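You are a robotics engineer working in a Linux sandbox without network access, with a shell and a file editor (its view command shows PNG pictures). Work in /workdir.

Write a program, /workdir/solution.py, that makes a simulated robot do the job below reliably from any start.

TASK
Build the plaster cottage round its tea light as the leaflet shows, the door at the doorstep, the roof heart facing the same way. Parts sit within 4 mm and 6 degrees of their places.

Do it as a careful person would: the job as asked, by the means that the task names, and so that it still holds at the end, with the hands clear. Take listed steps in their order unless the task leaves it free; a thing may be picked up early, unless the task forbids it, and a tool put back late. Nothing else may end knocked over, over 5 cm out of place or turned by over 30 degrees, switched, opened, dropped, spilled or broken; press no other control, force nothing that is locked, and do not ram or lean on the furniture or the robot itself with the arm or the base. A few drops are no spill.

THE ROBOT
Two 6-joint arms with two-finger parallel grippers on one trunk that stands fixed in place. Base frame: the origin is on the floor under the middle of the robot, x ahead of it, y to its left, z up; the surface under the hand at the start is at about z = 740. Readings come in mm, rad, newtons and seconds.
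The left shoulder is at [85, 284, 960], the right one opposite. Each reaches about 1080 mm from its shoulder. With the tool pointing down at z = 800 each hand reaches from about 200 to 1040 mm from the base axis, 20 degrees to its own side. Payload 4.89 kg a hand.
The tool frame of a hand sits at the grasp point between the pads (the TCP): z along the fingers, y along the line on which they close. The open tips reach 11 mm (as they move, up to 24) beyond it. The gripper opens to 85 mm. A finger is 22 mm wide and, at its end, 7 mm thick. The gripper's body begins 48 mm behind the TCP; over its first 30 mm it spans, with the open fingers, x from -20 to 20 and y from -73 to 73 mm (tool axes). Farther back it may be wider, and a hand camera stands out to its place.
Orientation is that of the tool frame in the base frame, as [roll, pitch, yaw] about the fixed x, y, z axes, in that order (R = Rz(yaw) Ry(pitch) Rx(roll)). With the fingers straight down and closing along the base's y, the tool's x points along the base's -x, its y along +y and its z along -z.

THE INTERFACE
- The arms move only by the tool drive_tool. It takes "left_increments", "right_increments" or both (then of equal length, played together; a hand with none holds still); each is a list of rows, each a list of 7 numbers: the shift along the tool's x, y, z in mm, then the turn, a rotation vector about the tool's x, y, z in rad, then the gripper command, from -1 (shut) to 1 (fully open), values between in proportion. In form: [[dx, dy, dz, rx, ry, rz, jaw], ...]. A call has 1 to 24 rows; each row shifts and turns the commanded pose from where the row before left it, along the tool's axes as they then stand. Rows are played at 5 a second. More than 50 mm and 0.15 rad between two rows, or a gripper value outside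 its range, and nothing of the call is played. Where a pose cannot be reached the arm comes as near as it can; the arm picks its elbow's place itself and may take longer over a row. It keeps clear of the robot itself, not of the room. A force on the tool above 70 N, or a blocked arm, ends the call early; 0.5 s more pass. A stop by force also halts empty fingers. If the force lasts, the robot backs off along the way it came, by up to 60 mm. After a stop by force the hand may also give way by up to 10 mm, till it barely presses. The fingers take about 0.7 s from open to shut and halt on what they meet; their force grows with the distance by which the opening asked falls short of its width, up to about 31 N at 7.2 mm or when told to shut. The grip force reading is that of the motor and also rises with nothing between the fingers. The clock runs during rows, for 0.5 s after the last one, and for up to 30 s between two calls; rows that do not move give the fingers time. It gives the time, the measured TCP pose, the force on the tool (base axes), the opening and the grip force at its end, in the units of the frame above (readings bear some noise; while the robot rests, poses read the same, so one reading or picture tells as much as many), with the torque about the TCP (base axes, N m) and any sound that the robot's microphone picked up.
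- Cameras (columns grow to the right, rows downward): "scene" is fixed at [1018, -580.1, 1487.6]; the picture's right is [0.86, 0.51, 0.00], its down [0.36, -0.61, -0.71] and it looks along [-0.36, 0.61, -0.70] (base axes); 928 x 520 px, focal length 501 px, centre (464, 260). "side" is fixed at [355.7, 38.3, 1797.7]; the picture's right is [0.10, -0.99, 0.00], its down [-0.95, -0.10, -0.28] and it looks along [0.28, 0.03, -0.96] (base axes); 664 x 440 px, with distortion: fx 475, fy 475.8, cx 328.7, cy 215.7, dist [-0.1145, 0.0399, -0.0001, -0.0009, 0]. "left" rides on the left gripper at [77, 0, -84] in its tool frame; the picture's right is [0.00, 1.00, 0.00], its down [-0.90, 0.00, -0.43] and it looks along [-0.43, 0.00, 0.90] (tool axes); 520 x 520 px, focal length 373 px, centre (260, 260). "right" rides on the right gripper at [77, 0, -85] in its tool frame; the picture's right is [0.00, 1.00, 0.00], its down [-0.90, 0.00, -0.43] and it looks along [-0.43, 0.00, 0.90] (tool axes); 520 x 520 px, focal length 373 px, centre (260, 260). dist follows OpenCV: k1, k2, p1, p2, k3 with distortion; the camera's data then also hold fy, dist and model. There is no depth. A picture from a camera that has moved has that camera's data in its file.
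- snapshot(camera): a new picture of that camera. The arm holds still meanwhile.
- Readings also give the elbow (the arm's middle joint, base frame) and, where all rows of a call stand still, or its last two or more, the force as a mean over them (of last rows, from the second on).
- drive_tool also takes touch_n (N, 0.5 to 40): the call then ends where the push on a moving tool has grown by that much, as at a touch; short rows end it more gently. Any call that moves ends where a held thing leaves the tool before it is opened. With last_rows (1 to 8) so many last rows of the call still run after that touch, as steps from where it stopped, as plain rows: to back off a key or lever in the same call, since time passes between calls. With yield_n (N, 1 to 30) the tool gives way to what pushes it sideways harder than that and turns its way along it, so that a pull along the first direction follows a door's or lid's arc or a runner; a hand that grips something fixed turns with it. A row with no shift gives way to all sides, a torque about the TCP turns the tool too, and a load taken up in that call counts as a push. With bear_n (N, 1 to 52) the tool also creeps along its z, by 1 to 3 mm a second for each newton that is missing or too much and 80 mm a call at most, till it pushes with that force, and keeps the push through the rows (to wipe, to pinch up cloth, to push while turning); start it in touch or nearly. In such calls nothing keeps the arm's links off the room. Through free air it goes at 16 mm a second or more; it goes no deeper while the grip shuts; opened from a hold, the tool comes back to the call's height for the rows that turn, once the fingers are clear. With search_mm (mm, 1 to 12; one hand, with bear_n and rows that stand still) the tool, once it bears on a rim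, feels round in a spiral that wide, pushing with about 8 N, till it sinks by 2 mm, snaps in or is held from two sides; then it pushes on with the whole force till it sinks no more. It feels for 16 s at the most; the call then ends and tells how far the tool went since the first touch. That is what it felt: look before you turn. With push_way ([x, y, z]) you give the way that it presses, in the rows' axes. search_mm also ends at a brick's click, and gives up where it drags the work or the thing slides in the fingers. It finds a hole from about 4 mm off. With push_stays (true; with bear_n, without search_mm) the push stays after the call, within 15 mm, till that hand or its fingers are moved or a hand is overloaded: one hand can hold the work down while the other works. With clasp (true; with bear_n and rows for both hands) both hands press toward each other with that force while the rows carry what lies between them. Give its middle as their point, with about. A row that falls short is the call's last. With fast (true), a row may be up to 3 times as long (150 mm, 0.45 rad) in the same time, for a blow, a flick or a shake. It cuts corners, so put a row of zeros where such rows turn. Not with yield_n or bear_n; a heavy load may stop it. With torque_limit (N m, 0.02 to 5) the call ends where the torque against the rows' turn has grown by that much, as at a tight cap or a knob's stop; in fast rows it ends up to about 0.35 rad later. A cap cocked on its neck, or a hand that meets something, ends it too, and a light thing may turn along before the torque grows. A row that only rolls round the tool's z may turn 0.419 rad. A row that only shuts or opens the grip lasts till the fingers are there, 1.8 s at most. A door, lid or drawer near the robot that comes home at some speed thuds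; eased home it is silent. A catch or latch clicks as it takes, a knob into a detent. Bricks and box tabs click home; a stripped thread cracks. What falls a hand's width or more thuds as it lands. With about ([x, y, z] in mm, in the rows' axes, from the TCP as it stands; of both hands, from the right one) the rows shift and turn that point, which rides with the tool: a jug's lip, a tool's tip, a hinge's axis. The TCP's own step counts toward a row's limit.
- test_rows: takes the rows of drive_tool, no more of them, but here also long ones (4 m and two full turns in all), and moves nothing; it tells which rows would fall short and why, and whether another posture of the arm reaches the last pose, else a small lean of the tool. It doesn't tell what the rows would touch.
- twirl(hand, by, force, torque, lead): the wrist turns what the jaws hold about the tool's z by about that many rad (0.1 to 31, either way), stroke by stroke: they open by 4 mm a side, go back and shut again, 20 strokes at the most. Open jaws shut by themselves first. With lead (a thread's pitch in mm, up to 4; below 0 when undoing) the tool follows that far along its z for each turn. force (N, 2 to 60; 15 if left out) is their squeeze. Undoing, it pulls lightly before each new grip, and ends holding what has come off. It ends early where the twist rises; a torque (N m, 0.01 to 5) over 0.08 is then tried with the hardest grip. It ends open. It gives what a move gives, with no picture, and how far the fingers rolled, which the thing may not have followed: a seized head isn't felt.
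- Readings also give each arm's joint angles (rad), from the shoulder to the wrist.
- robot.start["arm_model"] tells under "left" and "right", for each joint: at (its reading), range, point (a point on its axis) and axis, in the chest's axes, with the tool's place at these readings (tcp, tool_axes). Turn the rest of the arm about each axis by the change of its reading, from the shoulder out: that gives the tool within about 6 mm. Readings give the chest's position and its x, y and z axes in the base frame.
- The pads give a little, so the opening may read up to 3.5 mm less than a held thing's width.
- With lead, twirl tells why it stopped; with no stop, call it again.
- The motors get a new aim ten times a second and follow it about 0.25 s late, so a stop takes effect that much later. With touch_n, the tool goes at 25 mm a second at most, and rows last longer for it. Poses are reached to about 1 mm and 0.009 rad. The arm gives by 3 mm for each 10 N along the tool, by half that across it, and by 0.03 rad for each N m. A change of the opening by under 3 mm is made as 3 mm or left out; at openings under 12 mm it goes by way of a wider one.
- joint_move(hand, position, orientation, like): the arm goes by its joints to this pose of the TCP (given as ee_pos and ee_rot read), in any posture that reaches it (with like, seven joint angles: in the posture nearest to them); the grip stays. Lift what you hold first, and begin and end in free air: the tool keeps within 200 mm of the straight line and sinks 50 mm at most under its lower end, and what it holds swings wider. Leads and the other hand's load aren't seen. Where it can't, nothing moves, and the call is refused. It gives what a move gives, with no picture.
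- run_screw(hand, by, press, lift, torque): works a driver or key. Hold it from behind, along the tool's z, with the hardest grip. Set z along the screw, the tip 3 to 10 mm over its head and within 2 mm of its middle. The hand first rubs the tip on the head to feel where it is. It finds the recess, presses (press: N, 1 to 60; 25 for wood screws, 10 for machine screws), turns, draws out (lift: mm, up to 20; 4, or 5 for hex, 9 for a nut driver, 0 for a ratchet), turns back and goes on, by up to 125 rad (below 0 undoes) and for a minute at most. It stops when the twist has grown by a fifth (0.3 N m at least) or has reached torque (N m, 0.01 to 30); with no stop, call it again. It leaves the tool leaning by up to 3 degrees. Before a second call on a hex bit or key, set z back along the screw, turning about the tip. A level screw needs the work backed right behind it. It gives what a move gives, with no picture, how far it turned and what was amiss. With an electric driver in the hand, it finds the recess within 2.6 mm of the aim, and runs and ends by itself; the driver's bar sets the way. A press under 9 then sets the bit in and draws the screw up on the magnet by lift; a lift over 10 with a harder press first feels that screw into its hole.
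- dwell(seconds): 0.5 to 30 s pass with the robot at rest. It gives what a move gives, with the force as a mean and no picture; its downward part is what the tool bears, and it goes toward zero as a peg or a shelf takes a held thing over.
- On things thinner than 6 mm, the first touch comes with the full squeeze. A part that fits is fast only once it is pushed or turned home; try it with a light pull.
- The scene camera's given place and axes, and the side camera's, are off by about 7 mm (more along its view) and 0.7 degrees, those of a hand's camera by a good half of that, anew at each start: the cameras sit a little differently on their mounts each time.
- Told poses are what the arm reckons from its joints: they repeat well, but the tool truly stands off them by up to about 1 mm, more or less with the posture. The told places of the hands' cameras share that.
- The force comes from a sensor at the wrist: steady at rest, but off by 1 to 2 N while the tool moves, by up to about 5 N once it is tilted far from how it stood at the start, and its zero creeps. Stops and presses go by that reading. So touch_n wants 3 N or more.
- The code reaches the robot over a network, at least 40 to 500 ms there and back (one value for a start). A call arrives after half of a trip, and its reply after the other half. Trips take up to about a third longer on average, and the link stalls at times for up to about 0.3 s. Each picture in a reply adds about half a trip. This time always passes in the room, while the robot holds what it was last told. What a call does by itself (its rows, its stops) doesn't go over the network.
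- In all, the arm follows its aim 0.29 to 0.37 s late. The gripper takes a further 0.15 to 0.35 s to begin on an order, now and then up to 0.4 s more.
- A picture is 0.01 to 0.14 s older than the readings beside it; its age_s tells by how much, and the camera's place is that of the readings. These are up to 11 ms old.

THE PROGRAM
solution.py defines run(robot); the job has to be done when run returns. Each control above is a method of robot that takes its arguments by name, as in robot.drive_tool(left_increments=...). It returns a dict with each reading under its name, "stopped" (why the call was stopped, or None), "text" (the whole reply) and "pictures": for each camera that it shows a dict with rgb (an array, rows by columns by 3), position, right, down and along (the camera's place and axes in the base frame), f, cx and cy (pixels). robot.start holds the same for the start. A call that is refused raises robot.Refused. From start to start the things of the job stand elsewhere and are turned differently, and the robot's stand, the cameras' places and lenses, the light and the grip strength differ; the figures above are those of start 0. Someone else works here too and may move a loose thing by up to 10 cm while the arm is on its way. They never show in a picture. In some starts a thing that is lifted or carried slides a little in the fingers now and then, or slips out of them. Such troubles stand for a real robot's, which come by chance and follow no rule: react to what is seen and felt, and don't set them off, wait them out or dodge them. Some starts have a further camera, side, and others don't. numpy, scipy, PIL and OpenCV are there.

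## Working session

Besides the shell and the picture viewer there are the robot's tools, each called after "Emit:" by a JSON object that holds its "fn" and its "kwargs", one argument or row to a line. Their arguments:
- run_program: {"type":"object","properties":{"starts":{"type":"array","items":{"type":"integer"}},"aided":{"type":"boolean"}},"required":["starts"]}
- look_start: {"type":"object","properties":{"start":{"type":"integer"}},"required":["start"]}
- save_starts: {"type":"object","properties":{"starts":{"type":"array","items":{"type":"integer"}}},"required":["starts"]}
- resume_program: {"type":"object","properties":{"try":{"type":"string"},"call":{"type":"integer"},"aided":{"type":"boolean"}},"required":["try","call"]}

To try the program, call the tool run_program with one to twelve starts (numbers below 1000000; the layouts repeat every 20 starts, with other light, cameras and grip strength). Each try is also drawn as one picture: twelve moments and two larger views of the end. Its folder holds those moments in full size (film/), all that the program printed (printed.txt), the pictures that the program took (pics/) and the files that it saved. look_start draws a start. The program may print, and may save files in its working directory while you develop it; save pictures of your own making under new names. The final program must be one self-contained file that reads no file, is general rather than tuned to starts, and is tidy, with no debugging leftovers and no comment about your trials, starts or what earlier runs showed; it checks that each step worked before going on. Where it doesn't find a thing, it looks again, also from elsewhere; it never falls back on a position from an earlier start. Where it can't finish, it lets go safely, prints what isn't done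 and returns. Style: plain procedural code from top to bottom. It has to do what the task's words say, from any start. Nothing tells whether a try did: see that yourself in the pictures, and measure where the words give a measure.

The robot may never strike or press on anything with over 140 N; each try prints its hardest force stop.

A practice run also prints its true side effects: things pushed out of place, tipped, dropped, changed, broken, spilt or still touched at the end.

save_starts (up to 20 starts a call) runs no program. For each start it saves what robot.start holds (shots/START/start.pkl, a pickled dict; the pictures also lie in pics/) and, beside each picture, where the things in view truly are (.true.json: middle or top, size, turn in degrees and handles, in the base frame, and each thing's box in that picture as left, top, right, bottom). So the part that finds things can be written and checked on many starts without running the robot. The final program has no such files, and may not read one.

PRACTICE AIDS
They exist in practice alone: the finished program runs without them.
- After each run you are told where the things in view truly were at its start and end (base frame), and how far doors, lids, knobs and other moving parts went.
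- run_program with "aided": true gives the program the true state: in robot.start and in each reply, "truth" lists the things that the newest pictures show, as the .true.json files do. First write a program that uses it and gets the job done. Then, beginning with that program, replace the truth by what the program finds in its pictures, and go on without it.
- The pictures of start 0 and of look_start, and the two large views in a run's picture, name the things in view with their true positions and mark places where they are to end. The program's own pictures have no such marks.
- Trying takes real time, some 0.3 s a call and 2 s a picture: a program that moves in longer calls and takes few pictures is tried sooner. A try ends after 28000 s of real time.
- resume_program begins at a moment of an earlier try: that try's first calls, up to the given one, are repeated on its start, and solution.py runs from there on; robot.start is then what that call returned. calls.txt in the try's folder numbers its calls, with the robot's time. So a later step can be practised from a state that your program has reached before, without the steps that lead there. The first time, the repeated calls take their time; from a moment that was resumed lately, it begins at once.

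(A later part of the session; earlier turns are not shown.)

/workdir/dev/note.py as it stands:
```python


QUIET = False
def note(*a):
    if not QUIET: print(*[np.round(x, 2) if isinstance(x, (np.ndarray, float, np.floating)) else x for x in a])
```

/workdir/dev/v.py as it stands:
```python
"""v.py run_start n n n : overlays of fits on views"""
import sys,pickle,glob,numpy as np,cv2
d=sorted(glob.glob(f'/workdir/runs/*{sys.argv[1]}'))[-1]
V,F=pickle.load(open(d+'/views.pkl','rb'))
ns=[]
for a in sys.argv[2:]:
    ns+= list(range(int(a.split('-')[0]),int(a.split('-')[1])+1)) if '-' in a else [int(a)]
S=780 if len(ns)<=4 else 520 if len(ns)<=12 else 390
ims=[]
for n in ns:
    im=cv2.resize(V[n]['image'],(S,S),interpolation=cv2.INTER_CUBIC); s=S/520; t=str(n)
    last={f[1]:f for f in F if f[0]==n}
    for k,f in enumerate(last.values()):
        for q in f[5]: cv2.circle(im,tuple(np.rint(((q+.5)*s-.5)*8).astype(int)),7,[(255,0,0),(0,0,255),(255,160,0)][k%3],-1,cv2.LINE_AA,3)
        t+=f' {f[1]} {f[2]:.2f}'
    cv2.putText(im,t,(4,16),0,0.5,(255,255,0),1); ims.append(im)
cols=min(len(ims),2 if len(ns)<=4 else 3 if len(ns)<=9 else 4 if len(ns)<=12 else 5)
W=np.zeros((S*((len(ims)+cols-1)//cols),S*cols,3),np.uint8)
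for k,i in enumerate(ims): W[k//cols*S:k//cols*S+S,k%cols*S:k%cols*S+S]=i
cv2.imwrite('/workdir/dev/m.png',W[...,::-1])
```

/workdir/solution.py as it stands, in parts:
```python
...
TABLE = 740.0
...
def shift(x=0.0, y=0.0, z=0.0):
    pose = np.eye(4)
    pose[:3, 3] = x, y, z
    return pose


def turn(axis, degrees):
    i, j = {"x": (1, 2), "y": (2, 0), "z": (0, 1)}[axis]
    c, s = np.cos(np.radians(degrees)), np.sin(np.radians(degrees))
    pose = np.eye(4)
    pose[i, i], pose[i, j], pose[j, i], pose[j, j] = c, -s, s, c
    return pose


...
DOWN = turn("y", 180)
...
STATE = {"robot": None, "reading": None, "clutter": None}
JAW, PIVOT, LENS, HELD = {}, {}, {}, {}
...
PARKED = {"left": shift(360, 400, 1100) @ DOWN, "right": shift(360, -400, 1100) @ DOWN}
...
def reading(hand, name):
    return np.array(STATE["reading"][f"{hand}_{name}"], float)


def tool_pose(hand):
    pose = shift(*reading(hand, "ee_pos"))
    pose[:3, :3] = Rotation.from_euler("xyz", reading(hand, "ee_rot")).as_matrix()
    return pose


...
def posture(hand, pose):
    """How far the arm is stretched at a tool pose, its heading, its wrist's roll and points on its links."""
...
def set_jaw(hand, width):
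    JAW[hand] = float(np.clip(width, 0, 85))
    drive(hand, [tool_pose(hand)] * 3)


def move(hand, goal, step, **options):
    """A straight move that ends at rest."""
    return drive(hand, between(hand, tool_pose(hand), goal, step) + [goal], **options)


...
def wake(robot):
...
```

View /workdir/runs/008_start7/film.png

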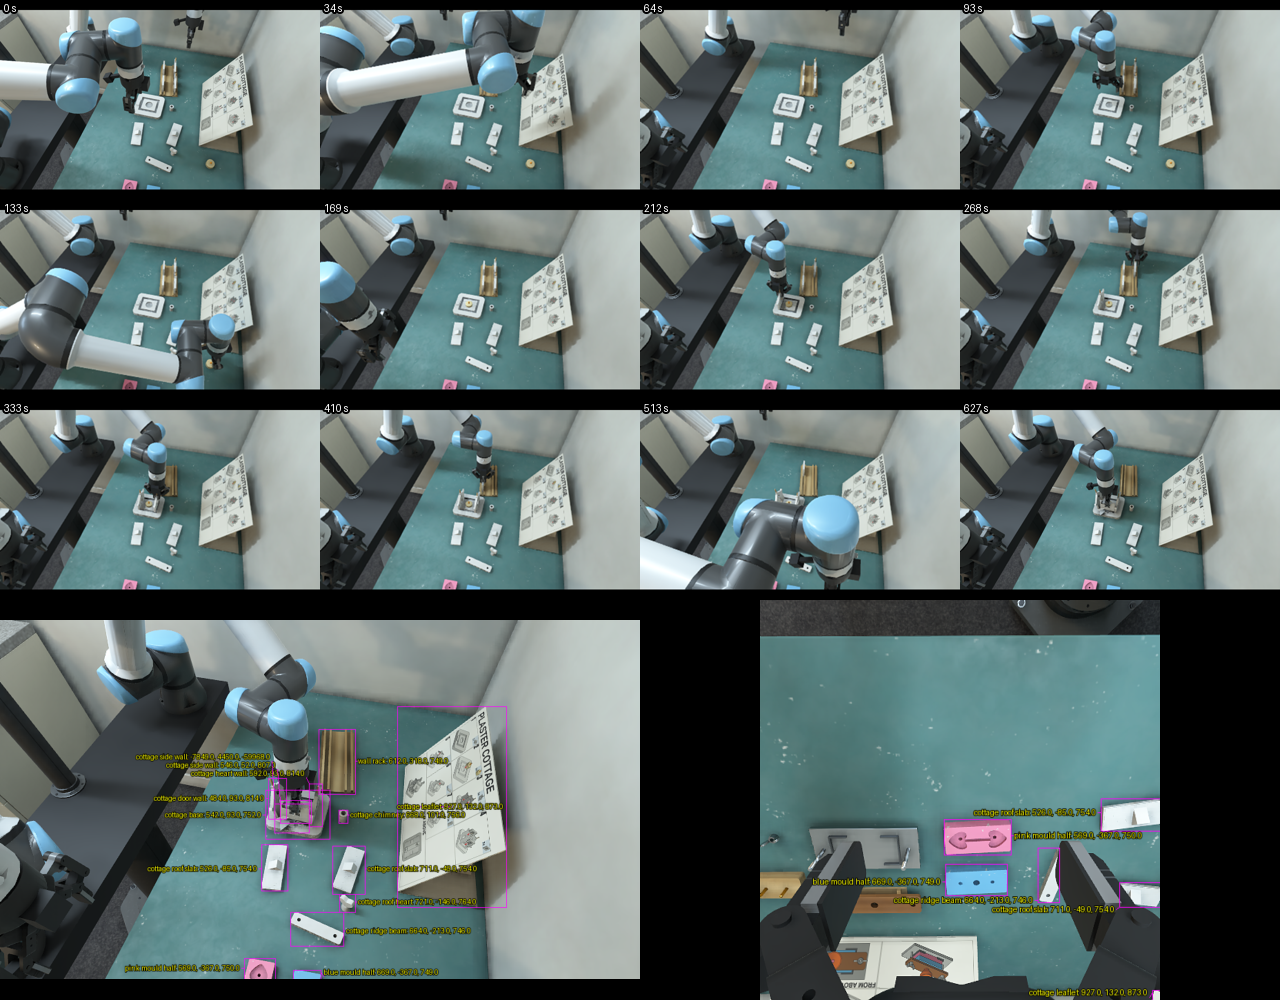

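```bash
cd /workdir && grep -n "first side wall 398" -A32 runs/008_start7/log.txt | cut -c1-150; grep -n "" runs/008_start7/calls.txt | sed -n '205,232p' | cut -c1-260
```

```text
229:===== first side wall 398.5
230-  view 44 left 402.4
231-pick side wall left 1.0 [ 0.22  0.22  0.    0.    0.   -0.08]
232-steer 0.35
233-gripped 10.0 [ 0.  -0.5 -0.4]
234-  view 45 left 410.2
235-held 1.0 [ 0.56 -0.51 -0.15 -0.76 -0.01  0.15]
236-  view 46 left 417.4
237-held 0.99 [-0.4   0.04  0.06  0.01  0.32 -0.37]
238-cottage 0.91 [0.09 0.31 0.42 0.   0.   0.  ] 740.22
239-steer 0.35
240-  view 47 left 419.6
241-held 0.99 [ 0.01  0.04  0.    0.01 -0.01 -0.05]
242-cottage 0.88 [-0.04 -0.08  0.26  0.    0.    0.  ] 740.48
243-steer 0.37
244-steer 0.81
245-steer 0.96
246-steer 0.77
247-steer 0.48
248-  view 48 left 431.8
249-held 0.95 [ 0.32  0.17  0.36  0.04 -1.12  0.23]
250-cottage 0.89 [-0.03  0.1  -0.46  0.    0.   -0.02] 740.02
251-steer 0.43
252-lowered -3.59 [-0.3 -0.1  0. ] [ 0.02 -0.05  0.  ] [  -0.03   -0.31   -3.59   -0.06   -0.45 -179.8 ]
253-  view 49 left 444.4
254-cottage 0.64 [0.19 0.08 0.29 0.   0.   0.39] 740.32
255-inspect first side wall 0.54 [ 0.05  3.36 -0.01  0.    0.   -0.14]
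256-  view 50 left 452.8
257-  view 51 left 460.2
258-  view 52 left 467.5
259-cottage 0.63 [-0.2  -0.16 -0.23  0.    0.    0.15] 740.08
260-inspect first side wall 0.5 [-2.25 -4.24  3.86 -0.68  1.35  1.28]
261-  view 53 left 479.1
205:205 386.6 s drive_tool
206:206 387.0 s snapshot
207:207 388.5 s drive_tool
208:208 391.4 s drive_tool
209:209 393.2 s drive_tool
210:210 396.1 s drive_tool
211:211 398.5 s drive_tool
212:212 398.7 s snapshot
213:213 402.4 s drive_tool
214:214 402.6 s snapshot
215:215 404.6 s drive_tool
216:216 408.1 s drive_tool
217:217 410.2 s drive_tool
218:218 410.5 s snapshot
219:219 412.8 s drive_tool
220:220 417.4 s drive_tool
221:221 417.6 s snapshot
222:222 419.6 s drive_tool
223:223 419.9 s snapshot
224:224 421.4 s drive_tool
225:225 424.6 s drive_tool
226:226 427.7 s drive_tool
227:227 429.2 s drive_tool
228:228 430.5 s drive_tool
229:229 431.8 s drive_tool
230:230 432.1 s snapshot
231:231 433.6 s drive_tool
232:232 436.9 s drive_tool
```

```bash
cd /workdir && python3 dev/v.py 008_start7 47-52
```

```text
(no output)
```

View /workdir/dev/m.png

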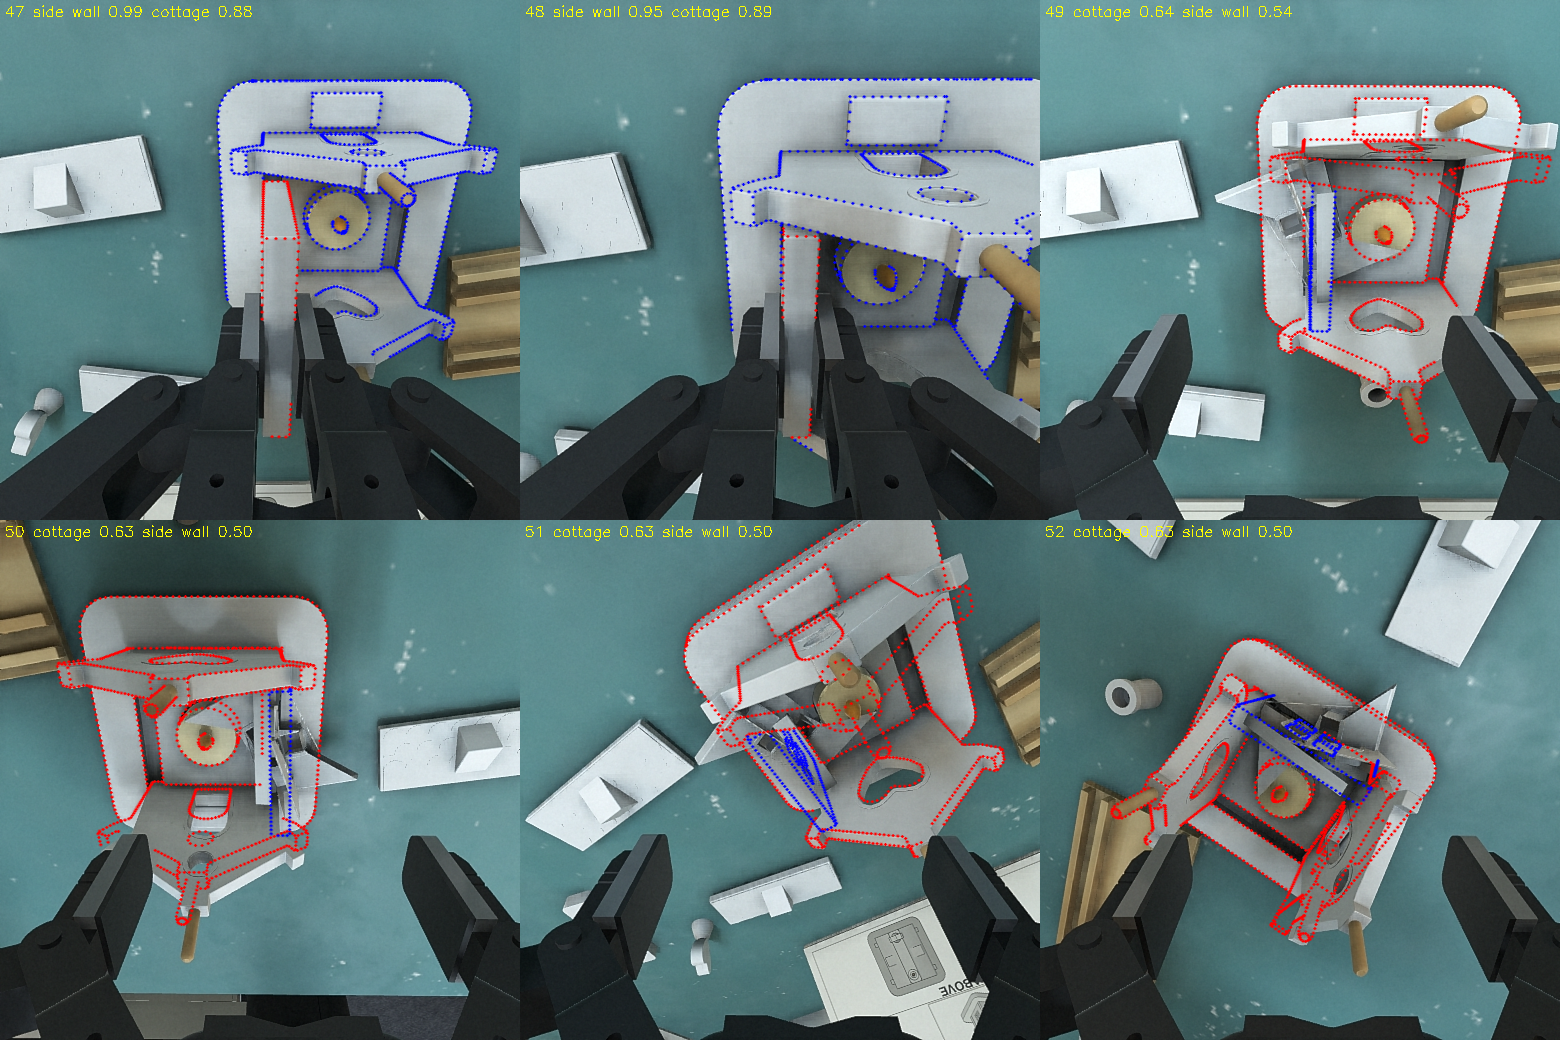

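```bash
cd /workdir && cat runs/008_start7/calls.txt | sed -n '232,238p'; cat > dev/e6.py <<'EOF'

def run(robot):
    print(robot.start["text"][:1500])
    STATE.update(robot=robot, reading=robot.start); JAW["left"]=0
    r=robot.dwell(seconds=0.5); print(r["text"][:700])
    for c in ("left","scene"): robot.snapshot(camera=c)
EOF
cat src/[0-9]*.py dev/note.py dev/e6.py > solution.py
```

```text
232 436.9 s drive_tool
233 438.9 s drive_tool
234 441.9 s drive_tool
235 444.4 s drive_tool
236 444.8 s snapshot
237 450.9 s drive_tool
238 452.8 s drive_tool
```

Emit:
{"fn": "resume_program", "kwargs": {
  "try": "008_start7",
  "call": 232,
  "aided": true
}}

```text
start 7: the program ran to its end; ended at 439 s after 3 calls; force stops 0; side effects: ct side1 broken; bit~0/0 is still touched; picture: runs/009_start7/film.png
truly, at the start (base frame, mm): cottage base middle [542.0, 93.0, 752.0], turned -90.0 degrees; battery tea light middle [896.0, -160.0, 759.0], turned -161.0 degrees; cottage heart wall middle [636.0, 389.0, 810.0], turned -80.0 degrees; cottage door wall middle [658.0, 259.0, 810.0], turned -80.0 degrees; cottage side wall middle [567.0, 377.0, 780.0], turned -80.0 degrees; cottage side wall middle [589.0, 247.0, 780.0], turned -80.0 degrees; cottage roof slab middle [526.0, -85.0, 754.0], turned 8.0 degrees; cottage roof slab middle [711.0, -49.0, 754.0], turned -8.0 degrees; cottage ridge beam middle [664.0, -213.0, 746.0], turned -101.0 degrees; cottage chimney middle [668.0, 101.0, 756.0], turned 178.0 degrees; cottage roof heart middle [721.0, -146.0, 764.0], turned -22.0 degrees; wall rack middle [612.0, 318.0, 749.0], turned -80.0 degrees; cottage leaflet middle [927.0, 132.0, 873.0], turned -88.0 degrees; pink mould half middle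 [569.0, -367.0, 750.0], turned -87.0 degrees; blue mould half middle [669.0, -367.0, 749.0], turned -87.0 degrees
truly, at the end (base frame, mm): cottage base middle [542.0, 93.0, 752.0], turned -90.0 degrees; battery tea light middle [541.0, 93.0, 771.0], turned -146.0 degrees; cottage heart wall middle [587.0, 93.0, 814.0], turned 90.0 degrees; cottage door wall middle [484.0, 93.0, 814.0], turned -90.0 degrees; cottage side wall middle [567.0, 377.0, 780.0], turned -80.0 degrees; cottage side wall middle [-7849.0, 4450.0, -59968.0], turned 0.0 degrees; cottage roof slab middle [526.0, -85.0, 754.0], turned 8.0 degrees; cottage roof slab middle [711.0, -49.0, 754.0], turned -8.0 degrees; cottage ridge beam middle [664.0, -213.0, 746.0], turned -101.0 degrees; cottage chimney middle [668.0, 101.0, 756.0], turned 178.0 degrees; cottage roof heart middle [721.0, -146.0, 764.0], turned -22.0 degrees; wall rack middle [612.0, 318.0, 749.0], turned -80.0 degrees; cottage leaflet middle [927.0, 132.0, 873.0], turned -88.0 degrees; pink mould half middle [569.0, -367.0, 750.0], turned -87.0 degrees; blue mould half middle [669.0, -367.0, 749.0], turned -87.0 degrees
time: 436.9
left_ee_pos: [541.0, 53.0, 816.5]
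left_ee_rot: [-3.128, -0.017, 3.138]
left_force: [-0.3, -0.1, 0.0]
left_torque: [0.02, -0.05, 0.0]
left_gripper_width: 11.2
left_finger_force: 42.8
left_joint angles: [0.421, 0.511, 0.0, 1.822, 2.323, 1.55, 0.417]
left_elbow: [246.9, 329.0, 1331.0]
right_ee_pos: [360.6, -398.5, 1101.6]
right_ee_rot: [-3.14, -0.005, 3.138]
right_force: [-0.2, 0.0, -0.6]
right_torque: [0.0, 0.0, 0.01]
right_gripper_width: 85.2
right_finger_force: 0.1
right_joint angles: [-0.386, -0.545, 0.0, 2.063, 1.513, 1.574, -0.382]
right_elbow: [-140.7, -330.9, 1323.1]
left joints allow a turn about the tool's z of: [3.316, -2.618]
chest position: [-0.1, 0.0, 959.8]
chest axes: [[1.0, 0.0, 0.0], [0.0, 1.0, 0.0], [0.0, 0.0, 1.0]]
heard: crash
time: 438.2
left_ee_pos: [541.1, 53.0, 816.5]
left_ee_rot: [-3.128, -0.017, 3.138]
left_force: [-0.1, -0.3, -0.3]
left_mean force: [-0.08, -0.33, -0.25]
left_torque: [0.05, -0.03, 0.0]
left_gripper_width: 11.2
left_finger_force: 42.3
left_joint angles: [0.421, 0.511, 0.0, 1.822, 2.323, 1.55, 0.417]
left_elbow: [246.9, 329.0, 1331.0]
right_ee_pos: [360.5, -398.5, 1101.6]
right_ee_rot: [-3.14, -0.005, 3.138]
right_force: [0.0, 0.2, -0.6]
right_mean force: [0.07, 0.19, -0.62]
right_torque: [-0.03, 0.02, 0.0]
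right_gripper_width: 85.2
right_finger_force: 0.0
right_joint angles: [-0.386, -0.545, 0.0, 2.063, 1.513, 1.574, -0.382]
right_elbow: [-140.7, -330.9, 1323.1]
chest position: [-0.1, 0.0, 95
```

```bash
cd /workdir; cat > dev/e6.py <<'EOF'

def run(robot):
    STATE.update(robot=robot, reading=robot.start); JAW["left"]=0
    for k in range(34):
        r=robot.drive_tool(left_increments=[[0,0,1.0 if k<2 else 0.5,0,0,0,-1]]+[[0,0,0,0,0,0,-1]]*2)
        print(k,r["left_ee_pos"],r["left_force"],r["left_torque"],r["left_gripper_width"],"CRASH" if "heard" in r["text"] else "")
        if "heard" in r["text"] or r["left_force"][2]>22: break
    robot.snapshot(camera="left")
EOF
cat src/[0-9]*.py dev/note.py dev/e6.py > solution.py
```

```text
(no output)
```

Emit:
{"fn": "resume_program", "kwargs": {
  "try": "008_start7",
  "call": 231
}}

```text
start 7: the program ran to its end; ended at 436 s after 2 calls; force stops 0; side effects: ct side1 broken; bit~0/0 is still touched; bit~0/7 is still touched; picture: runs/010_start7/film.png
truly, at the start (base frame, mm): cottage base middle [542.0, 93.0, 752.0], turned -90.0 degrees; battery tea light middle [896.0, -160.0, 759.0], turned -161.0 degrees; cottage heart wall middle [636.0, 389.0, 810.0], turned -80.0 degrees; cottage door wall middle [658.0, 259.0, 810.0], turned -80.0 degrees; cottage side wall middle [567.0, 377.0, 780.0], turned -80.0 degrees; cottage side wall middle [589.0, 247.0, 780.0], turned -80.0 degrees; cottage roof slab middle [526.0, -85.0, 754.0], turned 8.0 degrees; cottage roof slab middle [711.0, -49.0, 754.0], turned -8.0 degrees; cottage ridge beam middle [664.0, -213.0, 746.0], turned -101.0 degrees; cottage chimney middle [668.0, 101.0, 756.0], turned 178.0 degrees; cottage roof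 heart middle [721.0, -146.0, 764.0], turned -22.0 degrees; wall rack middle [612.0, 318.0, 749.0], turned -80.0 degrees; cottage leaflet middle [927.0, 132.0, 873.0], turned -88.0 degrees; pink mould half middle [569.0, -367.0, 750.0], turned -87.0 degrees; blue mould half middle [669.0, -367.0, 749.0], turned -87.0 degrees
truly, at the end (base frame, mm): cottage base middle [542.0, 93.0, 752.0], turned -90.0 degrees; battery tea light middle [541.0, 93.0, 771.0], turned -146.0 degrees; cottage heart wall middle [587.0, 93.0, 814.0], turned 89.0 degrees; cottage door wall middle [496.0, 93.0, 814.0], turned -90.0 degrees; cottage side wall middle [567.0, 377.0, 780.0], turned -80.0 degrees; cottage side wall middle [-7850.0, 4450.0, -59968.0], turned 0.0 degrees; cottage roof slab middle [526.0, -85.0, 754.0], turned 8.0 degrees; cottage roof slab middle [711.0, -49.0, 754.0], turned -8.0 degrees; cottage ridge beam middle [664.0, -213.0, 746.0], turned -101.0 degrees; cottage chimney middle [668.0, 101.0, 756.0], turned 178.0 degrees; cottage roof heart middle [721.0, -146.0, 764.0], turned -22.0 degrees; wall rack middle [612.0, 318.0, 749.0], turned -80.0 degrees; cottage leaflet middle [927.0, 132.0, 873.0], turned -88.0 degrees; pink mould half middle [569.0, -367.0, 750.0], turned -87.0 degrees; blue mould half middle [669.0, -367.0, 749.0], turned -87.0 degrees
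0 [540.8, 53.8, 830.5] [-0.9, -0.5, -0.3] [0.05, -0.14, 0.0] 12.4 CRASH
```

```bash
cd /workdir; cat > dev/e6.py <<'EOF'

def run(robot):
    r=robot.start
    print(r["time"],r["left_ee_pos"],r["left_force"],r["left_torque"],r["left_gripper_width"],r["left_finger_force"],r["text"][-60:])
    robot.snapshot(camera="left")
    for k in range(8):
        r=robot.dwell(seconds=0.5)
        print(r["time"],r["left_ee_pos"],r["left_force"],r["left_torque"],r["left_gripper_width"],r["left_finger_force"],"CRASH" if "heard" in r["text"] else "")
    robot.snapshot(camera="left")
    for k in range(4):
        r=robot.drive_tool(left_increments=[[0,0,-0.5,0,0,0,-1]]*2)
        print(r["time"],r["left_ee_pos"],r["left_force"],r["left_torque"],r["left_gripper_width"],r["left_finger_force"],"CRASH" if "heard" in r["text"] else "")
    robot.snapshot(camera="left")
EOF
cat src/[0-9]*.py dev/note.py dev/e6.py > solution.py
```

```text
(no output)
```

Emit:
{"fn": "resume_program", "kwargs": {
  "try": "008_start7",
  "call": 231
}}

```text
start 7: the program ran to its end; ended at 451 s after 15 calls; force stops 0; side effects: ct side1 broken; bit~0/0 is still touched; bit~0/7 is still touched; picture: runs/011_start7/film.png
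truly, at the start (base frame, mm): cottage base middle [542.0, 93.0, 752.0], turned -90.0 degrees; battery tea light middle [896.0, -160.0, 759.0], turned -161.0 degrees; cottage heart wall middle [636.0, 389.0, 810.0], turned -80.0 degrees; cottage door wall middle [658.0, 259.0, 810.0], turned -80.0 degrees; cottage side wall middle [567.0, 377.0, 780.0], turned -80.0 degrees; cottage side wall middle [589.0, 247.0, 780.0], turned -80.0 degrees; cottage roof slab middle [526.0, -85.0, 754.0], turned 8.0 degrees; cottage roof slab middle [711.0, -49.0, 754.0], turned -8.0 degrees; cottage ridge beam middle [664.0, -213.0, 746.0], turned -101.0 degrees; cottage chimney middle [668.0, 101.0, 756.0], turned 178.0 degrees; cottage roof heart middle [721.0, -146.0, 764.0], turned -22.0 degrees; wall rack middle [612.0, 318.0, 749.0], turned -80.0 degrees; cottage leaflet middle [927.0, 132.0, 873.0], turned -88.0 degrees; pink mould half middle [569.0, -367.0, 750.0], turned -87.0 degrees; blue mould half middle [669.0, -367.0, 749.0], turned -87.0 degrees
truly, at the end (base frame, mm): cottage base middle [542.0, 93.0, 752.0], turned -90.0 degrees; battery tea light middle [541.0, 93.0, 771.0], turned -146.0 degrees; cottage heart wall middle [587.0, 93.0, 814.0], turned 89.0 degrees; cottage door wall middle [496.0, 93.0, 814.0], turned -90.0 degrees; cottage side wall middle [567.0, 377.0, 780.0], turned -80.0 degrees; cottage side wall middle [-7850.0, 4450.0, -59968.0], turned 0.0 degrees; cottage roof slab middle [526.0, -85.0, 754.0], turned 8.0 degrees; cottage roof slab middle [711.0, -49.0, 754.0], turned -8.0 degrees; cottage ridge beam middle [664.0, -213.0, 746.0], turned -101.0 degrees; cottage chimney middle [668.0, 101.0, 756.0], turned 178.0 degrees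; cottage roof heart middle [721.0, -146.0, 764.0], turned -22.0 degrees; wall rack middle [612.0, 318.0, 749.0], turned -80.0 degrees; cottage leaflet middle [927.0, 132.0, 873.0], turned -88.0 degrees; pink mould half middle [569.0, -367.0, 750.0], turned -87.0 degrees; blue mould half middle [669.0, -367.0, 749.0], turned -87.0 degrees
433.6 [540.8, 53.6, 831.4] [-0.2, -0.1, -0.4] [0.02, -0.09, -0.01] 10.0 42.8 st axes: [[1.0, 0.0, 0.0], [0.0, 1.0, 0.0], [0.0, 0.0, 1.0]]
435.3 [540.8, 53.6, 831.5] [-0.4, -0.1, -0.2] [0.01, -0.09, -0.01] 10.0 42.9 
436.5 [540.8, 53.6, 831.5] [-0.6, -0.2, -0.1] [0.02, -0.09, 0.0] 12.4 42.9 CRASH
437.8 [540.8, 53.6, 831.6] [-0.5, 0.0, 0.0] [-0.01, -0.08, 0.0] 12.4 43.3 
439.1 [540.8, 53.6, 831.6] [-0.3, -0.2, -0.1] [0.01, -0.05, 0.0] 12.4 42.9 
440.3 [540.8, 53.6, 831.6] [-0.5, -0.2, 0.1] [0.03, -0.07, 0.0] 12.4 43.1 
441.6 [540.8, 53.6, 831.6] [-0.7, -0.2, 0.0] [0.02, -0.1, 0.0] 12.4 43.1 
442.9 [540.8, 53.6, 831.6] [-0.4, -0.4, -0.3] [0.04, -0.06, 0.0] 12.4 42.5 
444.1 [540.8, 53.6, 831.6] [-0.5, -0.4, 0.5] [0.04, -0.08, 0.0] 12.4 42.7 
445.9 [540.9, 53.6, 832.6] [-0.4, 0.0, -0.1] [-0.02, -0.06, 0.0] 12.4 42.7 
447.2 [540.7, 53.6, 833.6] [-0.2, -0.4, -0.3] [0.05, -0.03, -0.01] 12.4 42.8 
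448.7 [540.8, 53.5, 834.2] [-0.3, -0.1, -0.5] [0.0, -0.04, 0.0] 12.4 42.8 
450.1 [540.9, 53.6, 835.4] [-0.1, -0.4, -0.6] [0.04, -0.02, -0.01] 12.4 42.7
```

```bash
cd /workdir; tail -n +275 runs/008_start7/log.txt | grep -v "^steer" | cut -c1-130 | head -30; ls runs/011_start7/pics; python3 - <<'EOF'
import cv2,glob,numpy as np
fs=sorted(glob.glob('/workdir/runs/011_start7/pics/*left.png'))
print(fs)
cv2.imwrite('/workdir/dev/m.png',np.hstack([cv2.resize(cv2.imread(f),(780,780),interpolation=cv2.INTER_CUBIC) for f in fs[-3:-1]]))
EOF
```

```text
  view 67 left 560.1
stock [('leaflet', 928.0, 132.0, 0.8), ('leaflet', 933.0, -575.0, 0.75), ('rack', 611.0, 318.0, 0.89), ('base', 541.0, 94.0, 0.78)
  view 68 left 572.6
pick side wall left 1.0 [-0.37 -0.4   0.    0.    0.   -0.06]
gripped 10.0 [ 0.  -0.1 -0.3]
  view 69 left 584.6
held 0.95 [ 0.98  0.67  0.59  0.49 -1.14  0.46]
  view 70 left 592.7
held 0.97 [-0.14 -0.07 -0.65 -0.33  1.37 -0.36]
cottage 0.63 [ 0.34  0.15 -0.12  0.    0.   -0.19] 739.88
  view 71 left 599.0
held 0.94 [-0.09 -0.01  0.1  -0.18  0.01 -0.15]
cottage 0.62 [0.44 0.09 0.28 0.   0.   0.23] 740.16
stopped left stopped in row 7 (left hand): the force on the tool changed by as much as was asked; the commanded pose now lies on t
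  view 72 left 606.5
held 0.96 [-0.52  0.03  0.7  -0.21 -0.15  0.08]
cottage 0.54 [-0.19 -0.16  0.01  0.    0.   -0.23] 740.18
stopped left stopped in row 3 (left hand): the force on the tool changed by as much as was asked; the commanded pose now lies on t
stopped left stopped in row 11 (left hand): the force on the tool changed by as much as was asked; the commanded pose now lies on 
lowered 23.31 [ 0.2 -0.1  0.7] [0.04 0.06 0.  ] [  2.18   0.65  23.31  -0.47  -0.9  179.81]
stopped left stopped in row 2 (left hand): the force on the tool changed by as much as was asked; the commanded pose now lies on t
  view 73 left 614.0
held 0.95 [-0.3  -0.08  0.63 -0.42  0.23  0.32]
cottage 0.55 [-0.09 -0.09 -0.31  0.    0.   -0.07] 739.87
stopped left stopped in row 2 (left hand): the force on the tool changed by as much as was asked; the commanded pose now lies on t
stopped left stopped in row 3 (left hand): the force on the tool changed by as much as was asked; the commanded pose now lies on t
lowered 22.39 [-0.4 -0.1  0.9] [ 0.03 -0.05  0.  ] [  3.64  -0.71  22.39   0.69  -0.1  179.96]
stopped left stopped in row 2 (left hand): the force on the tool changed by as much as was asked; the commanded pose now lies on t
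  view 74 left 620.0
held 0.95 [-1.47  0.05  0.8  -0.21  1.01 -0.01]
271_left.json
271_left.png
280_left.json
280_left.png
285_left.json
285_left.png
['/workdir/runs/011_start7/pics/271_left.png', '/workdir/runs/011_start7/pics/280_left.png', '/workdir/runs/011_start7/pics/285_left.png']
```

View /workdir/dev/m.png

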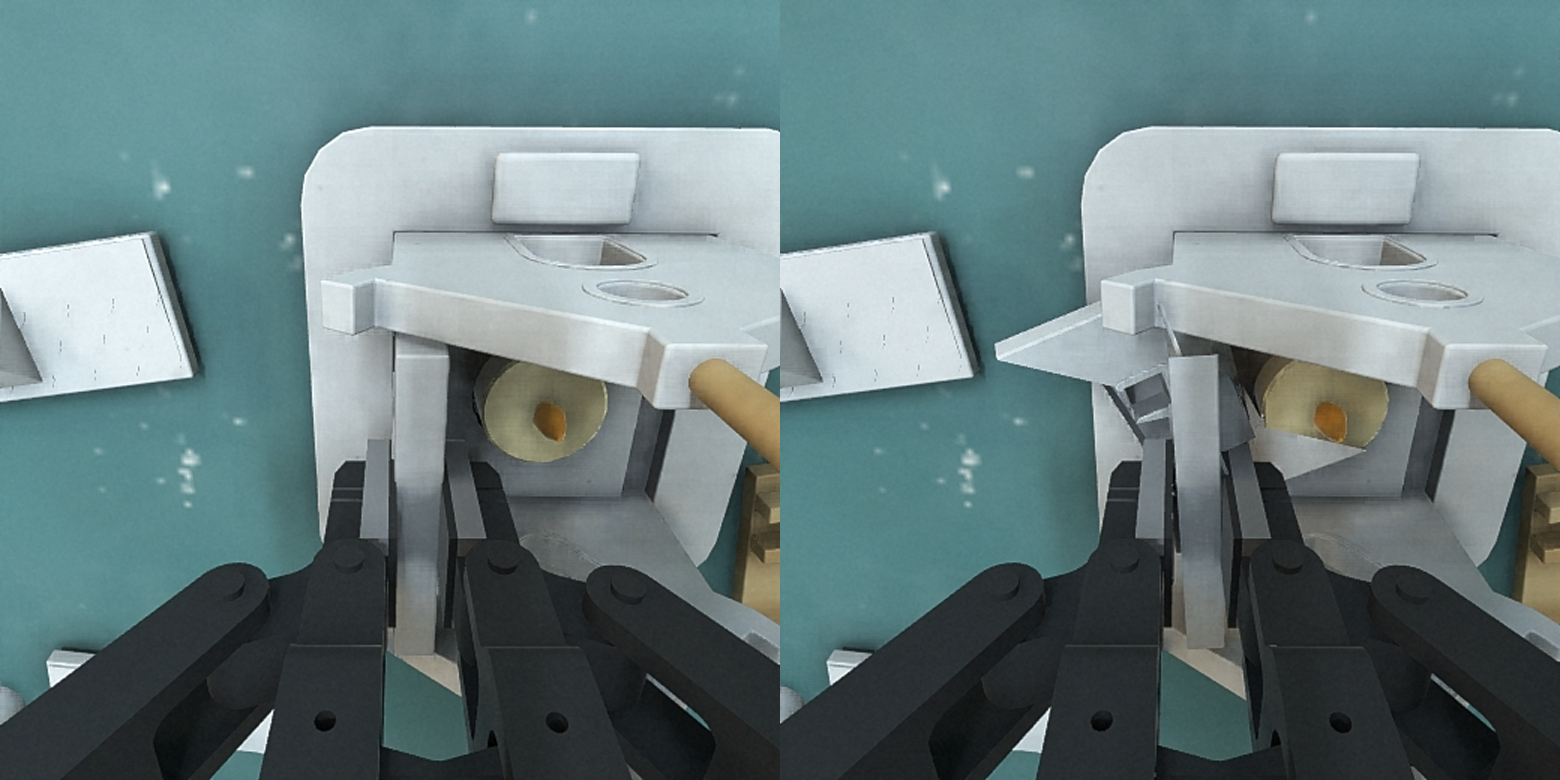

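```bash
cd /workdir && cat > dev/e6.py <<'EOF'

def run(robot):
    r=robot.drive_tool(left_increments=[[0,0,-2,0,0,0,-1]]*1+[[0,0,-20,0,0,0,-1]]*4)
    for k in range(14):
        print(r["time"],r["left_ee_pos"],r["left_force"],r["left_gripper_width"],r["left_finger_force"],"CRASH" if "heard" in r["text"] else "")
        if "heard" in r["text"]: break
        r=robot.dwell(seconds=1 if k<3 else 8)
    robot.snapshot(camera="left")
EOF
cat src/[0-9]*.py dev/note.py dev/e6.py > solution.py
```

```text
(no output)
```

Emit:
{"fn": "resume_program", "kwargs": {
  "try": "008_start7",
  "call": 231
}}

```text
start 7: the program ran to its end; ended at 436 s after 2 calls; force stops 0; side effects: ct side1 broken; bit~0/0 is still touched; bit~0/7 is still touched; picture: runs/012_start7/film.png
truly, at the start (base frame, mm): cottage base middle [542.0, 93.0, 752.0], turned -90.0 degrees; battery tea light middle [896.0, -160.0, 759.0], turned -161.0 degrees; cottage heart wall middle [636.0, 389.0, 810.0], turned -80.0 degrees; cottage door wall middle [658.0, 259.0, 810.0], turned -80.0 degrees; cottage side wall middle [567.0, 377.0, 780.0], turned -80.0 degrees; cottage side wall middle [589.0, 247.0, 780.0], turned -80.0 degrees; cottage roof slab middle [526.0, -85.0, 754.0], turned 8.0 degrees; cottage roof slab middle [711.0, -49.0, 754.0], turned -8.0 degrees; cottage ridge beam middle [664.0, -213.0, 746.0], turned -101.0 degrees; cottage chimney middle [668.0, 101.0, 756.0], turned 178.0 degrees; cottage roof heart middle [721.0, -146.0, 764.0], turned -22.0 degrees; wall rack middle [612.0, 318.0, 749.0], turned -80.0 degrees; cottage leaflet middle [927.0, 132.0, 873.0], turned -88.0 degrees; pink mould half middle [569.0, -367.0, 750.0], turned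 -87.0 degrees; blue mould half middle [669.0, -367.0, 749.0], turned -87.0 degrees
truly, at the end (base frame, mm): cottage base middle [542.0, 93.0, 752.0], turned -90.0 degrees; battery tea light middle [541.0, 93.0, 771.0], turned -146.0 degrees; cottage heart wall middle [587.0, 93.0, 814.0], turned 89.0 degrees; cottage door wall middle [496.0, 93.0, 814.0], turned -90.0 degrees; cottage side wall middle [567.0, 377.0, 780.0], turned -80.0 degrees; cottage side wall middle [-7850.0, 4450.0, -59968.0], turned 0.0 degrees; cottage roof slab middle [526.0, -85.0, 754.0], turned 8.0 degrees; cottage roof slab middle [711.0, -49.0, 754.0], turned -8.0 degrees; cottage ridge beam middle [664.0, -213.0, 746.0], turned -101.0 degrees; cottage chimney middle [668.0, 101.0, 756.0], turned 178.0 degrees; cottage roof heart middle [721.0, -146.0, 764.0], turned -22.0 degrees; wall rack middle [612.0, 318.0, 749.0], turned -80.0 degrees; cottage leaflet middle [927.0, 132.0, 873.0], turned -88.0 degrees; pink mould half middle [569.0, -367.0, 750.0], turned -87.0 degrees
435.5 [542.5, 53.9, 913.7] [-0.8, -0.4, -1.3] 12.4 42.4 CRASH
```

```bash
cd /workdir && cat > dev/e7.py <<'EOF'

def run(robot):
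    wake(robot)
    tr=[t for t in robot.start["truth"] if t["name"]=="cottage side wall"]
    hand="left"
    move(hand, shift(z=TABLE + 360 - tool_pose(hand)[2, 3]) @ tool_pose(hand), 40)
    move("right",PARKED["right"],40)
    k=int(abs(tr[0]["centre"][0]))
    for n,t in enumerate(tr):
        tip,jaw=[(42,0),(53,0),(42,0),(42,7.5)][(2*k+n)%4]
        P=shift(t["centre"][0],t["centre"][1],748+tip+24.5)@turn("z",t["yaw"])@DOWN
        P=min([P,P@turn("z",180)],key=lambda p:abs(posture(hand,p)[2]))
        move(hand,shift(z=150)@P,40); set_jaw(hand,28); move(hand,P,10); move(hand,P,10)
        set_jaw(hand,jaw); t0=STATE["reading"]["time"]; out=f"tip {tip} jaw {jaw} w {reading(hand,'gripper_width')} ff {reading(hand,'finger_force')}"
        for i in range(14):
            move(hand,shift(z=25 if i%2 else 40)@P,1.0 if i%4==3 else 8)
            if "heard" in STATE["reading"]["text"]: break
            STATE["reading"]=robot.dwell(seconds=4)
            if "heard" in STATE["reading"]["text"]: break
        r=STATE["reading"]
        print(out,"CRASH" if "heard" in r["text"] else "ok",round(r["time"]-t0),r["left_gripper_width"])
        move(hand,shift(z=1)@P,4); set_jaw(hand,28); move(hand,shift(z=150)@P,20)
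EOF
cat src/[0-9]*.py dev/note.py dev/e7.py > solution.py
```

```text
(no output)
```

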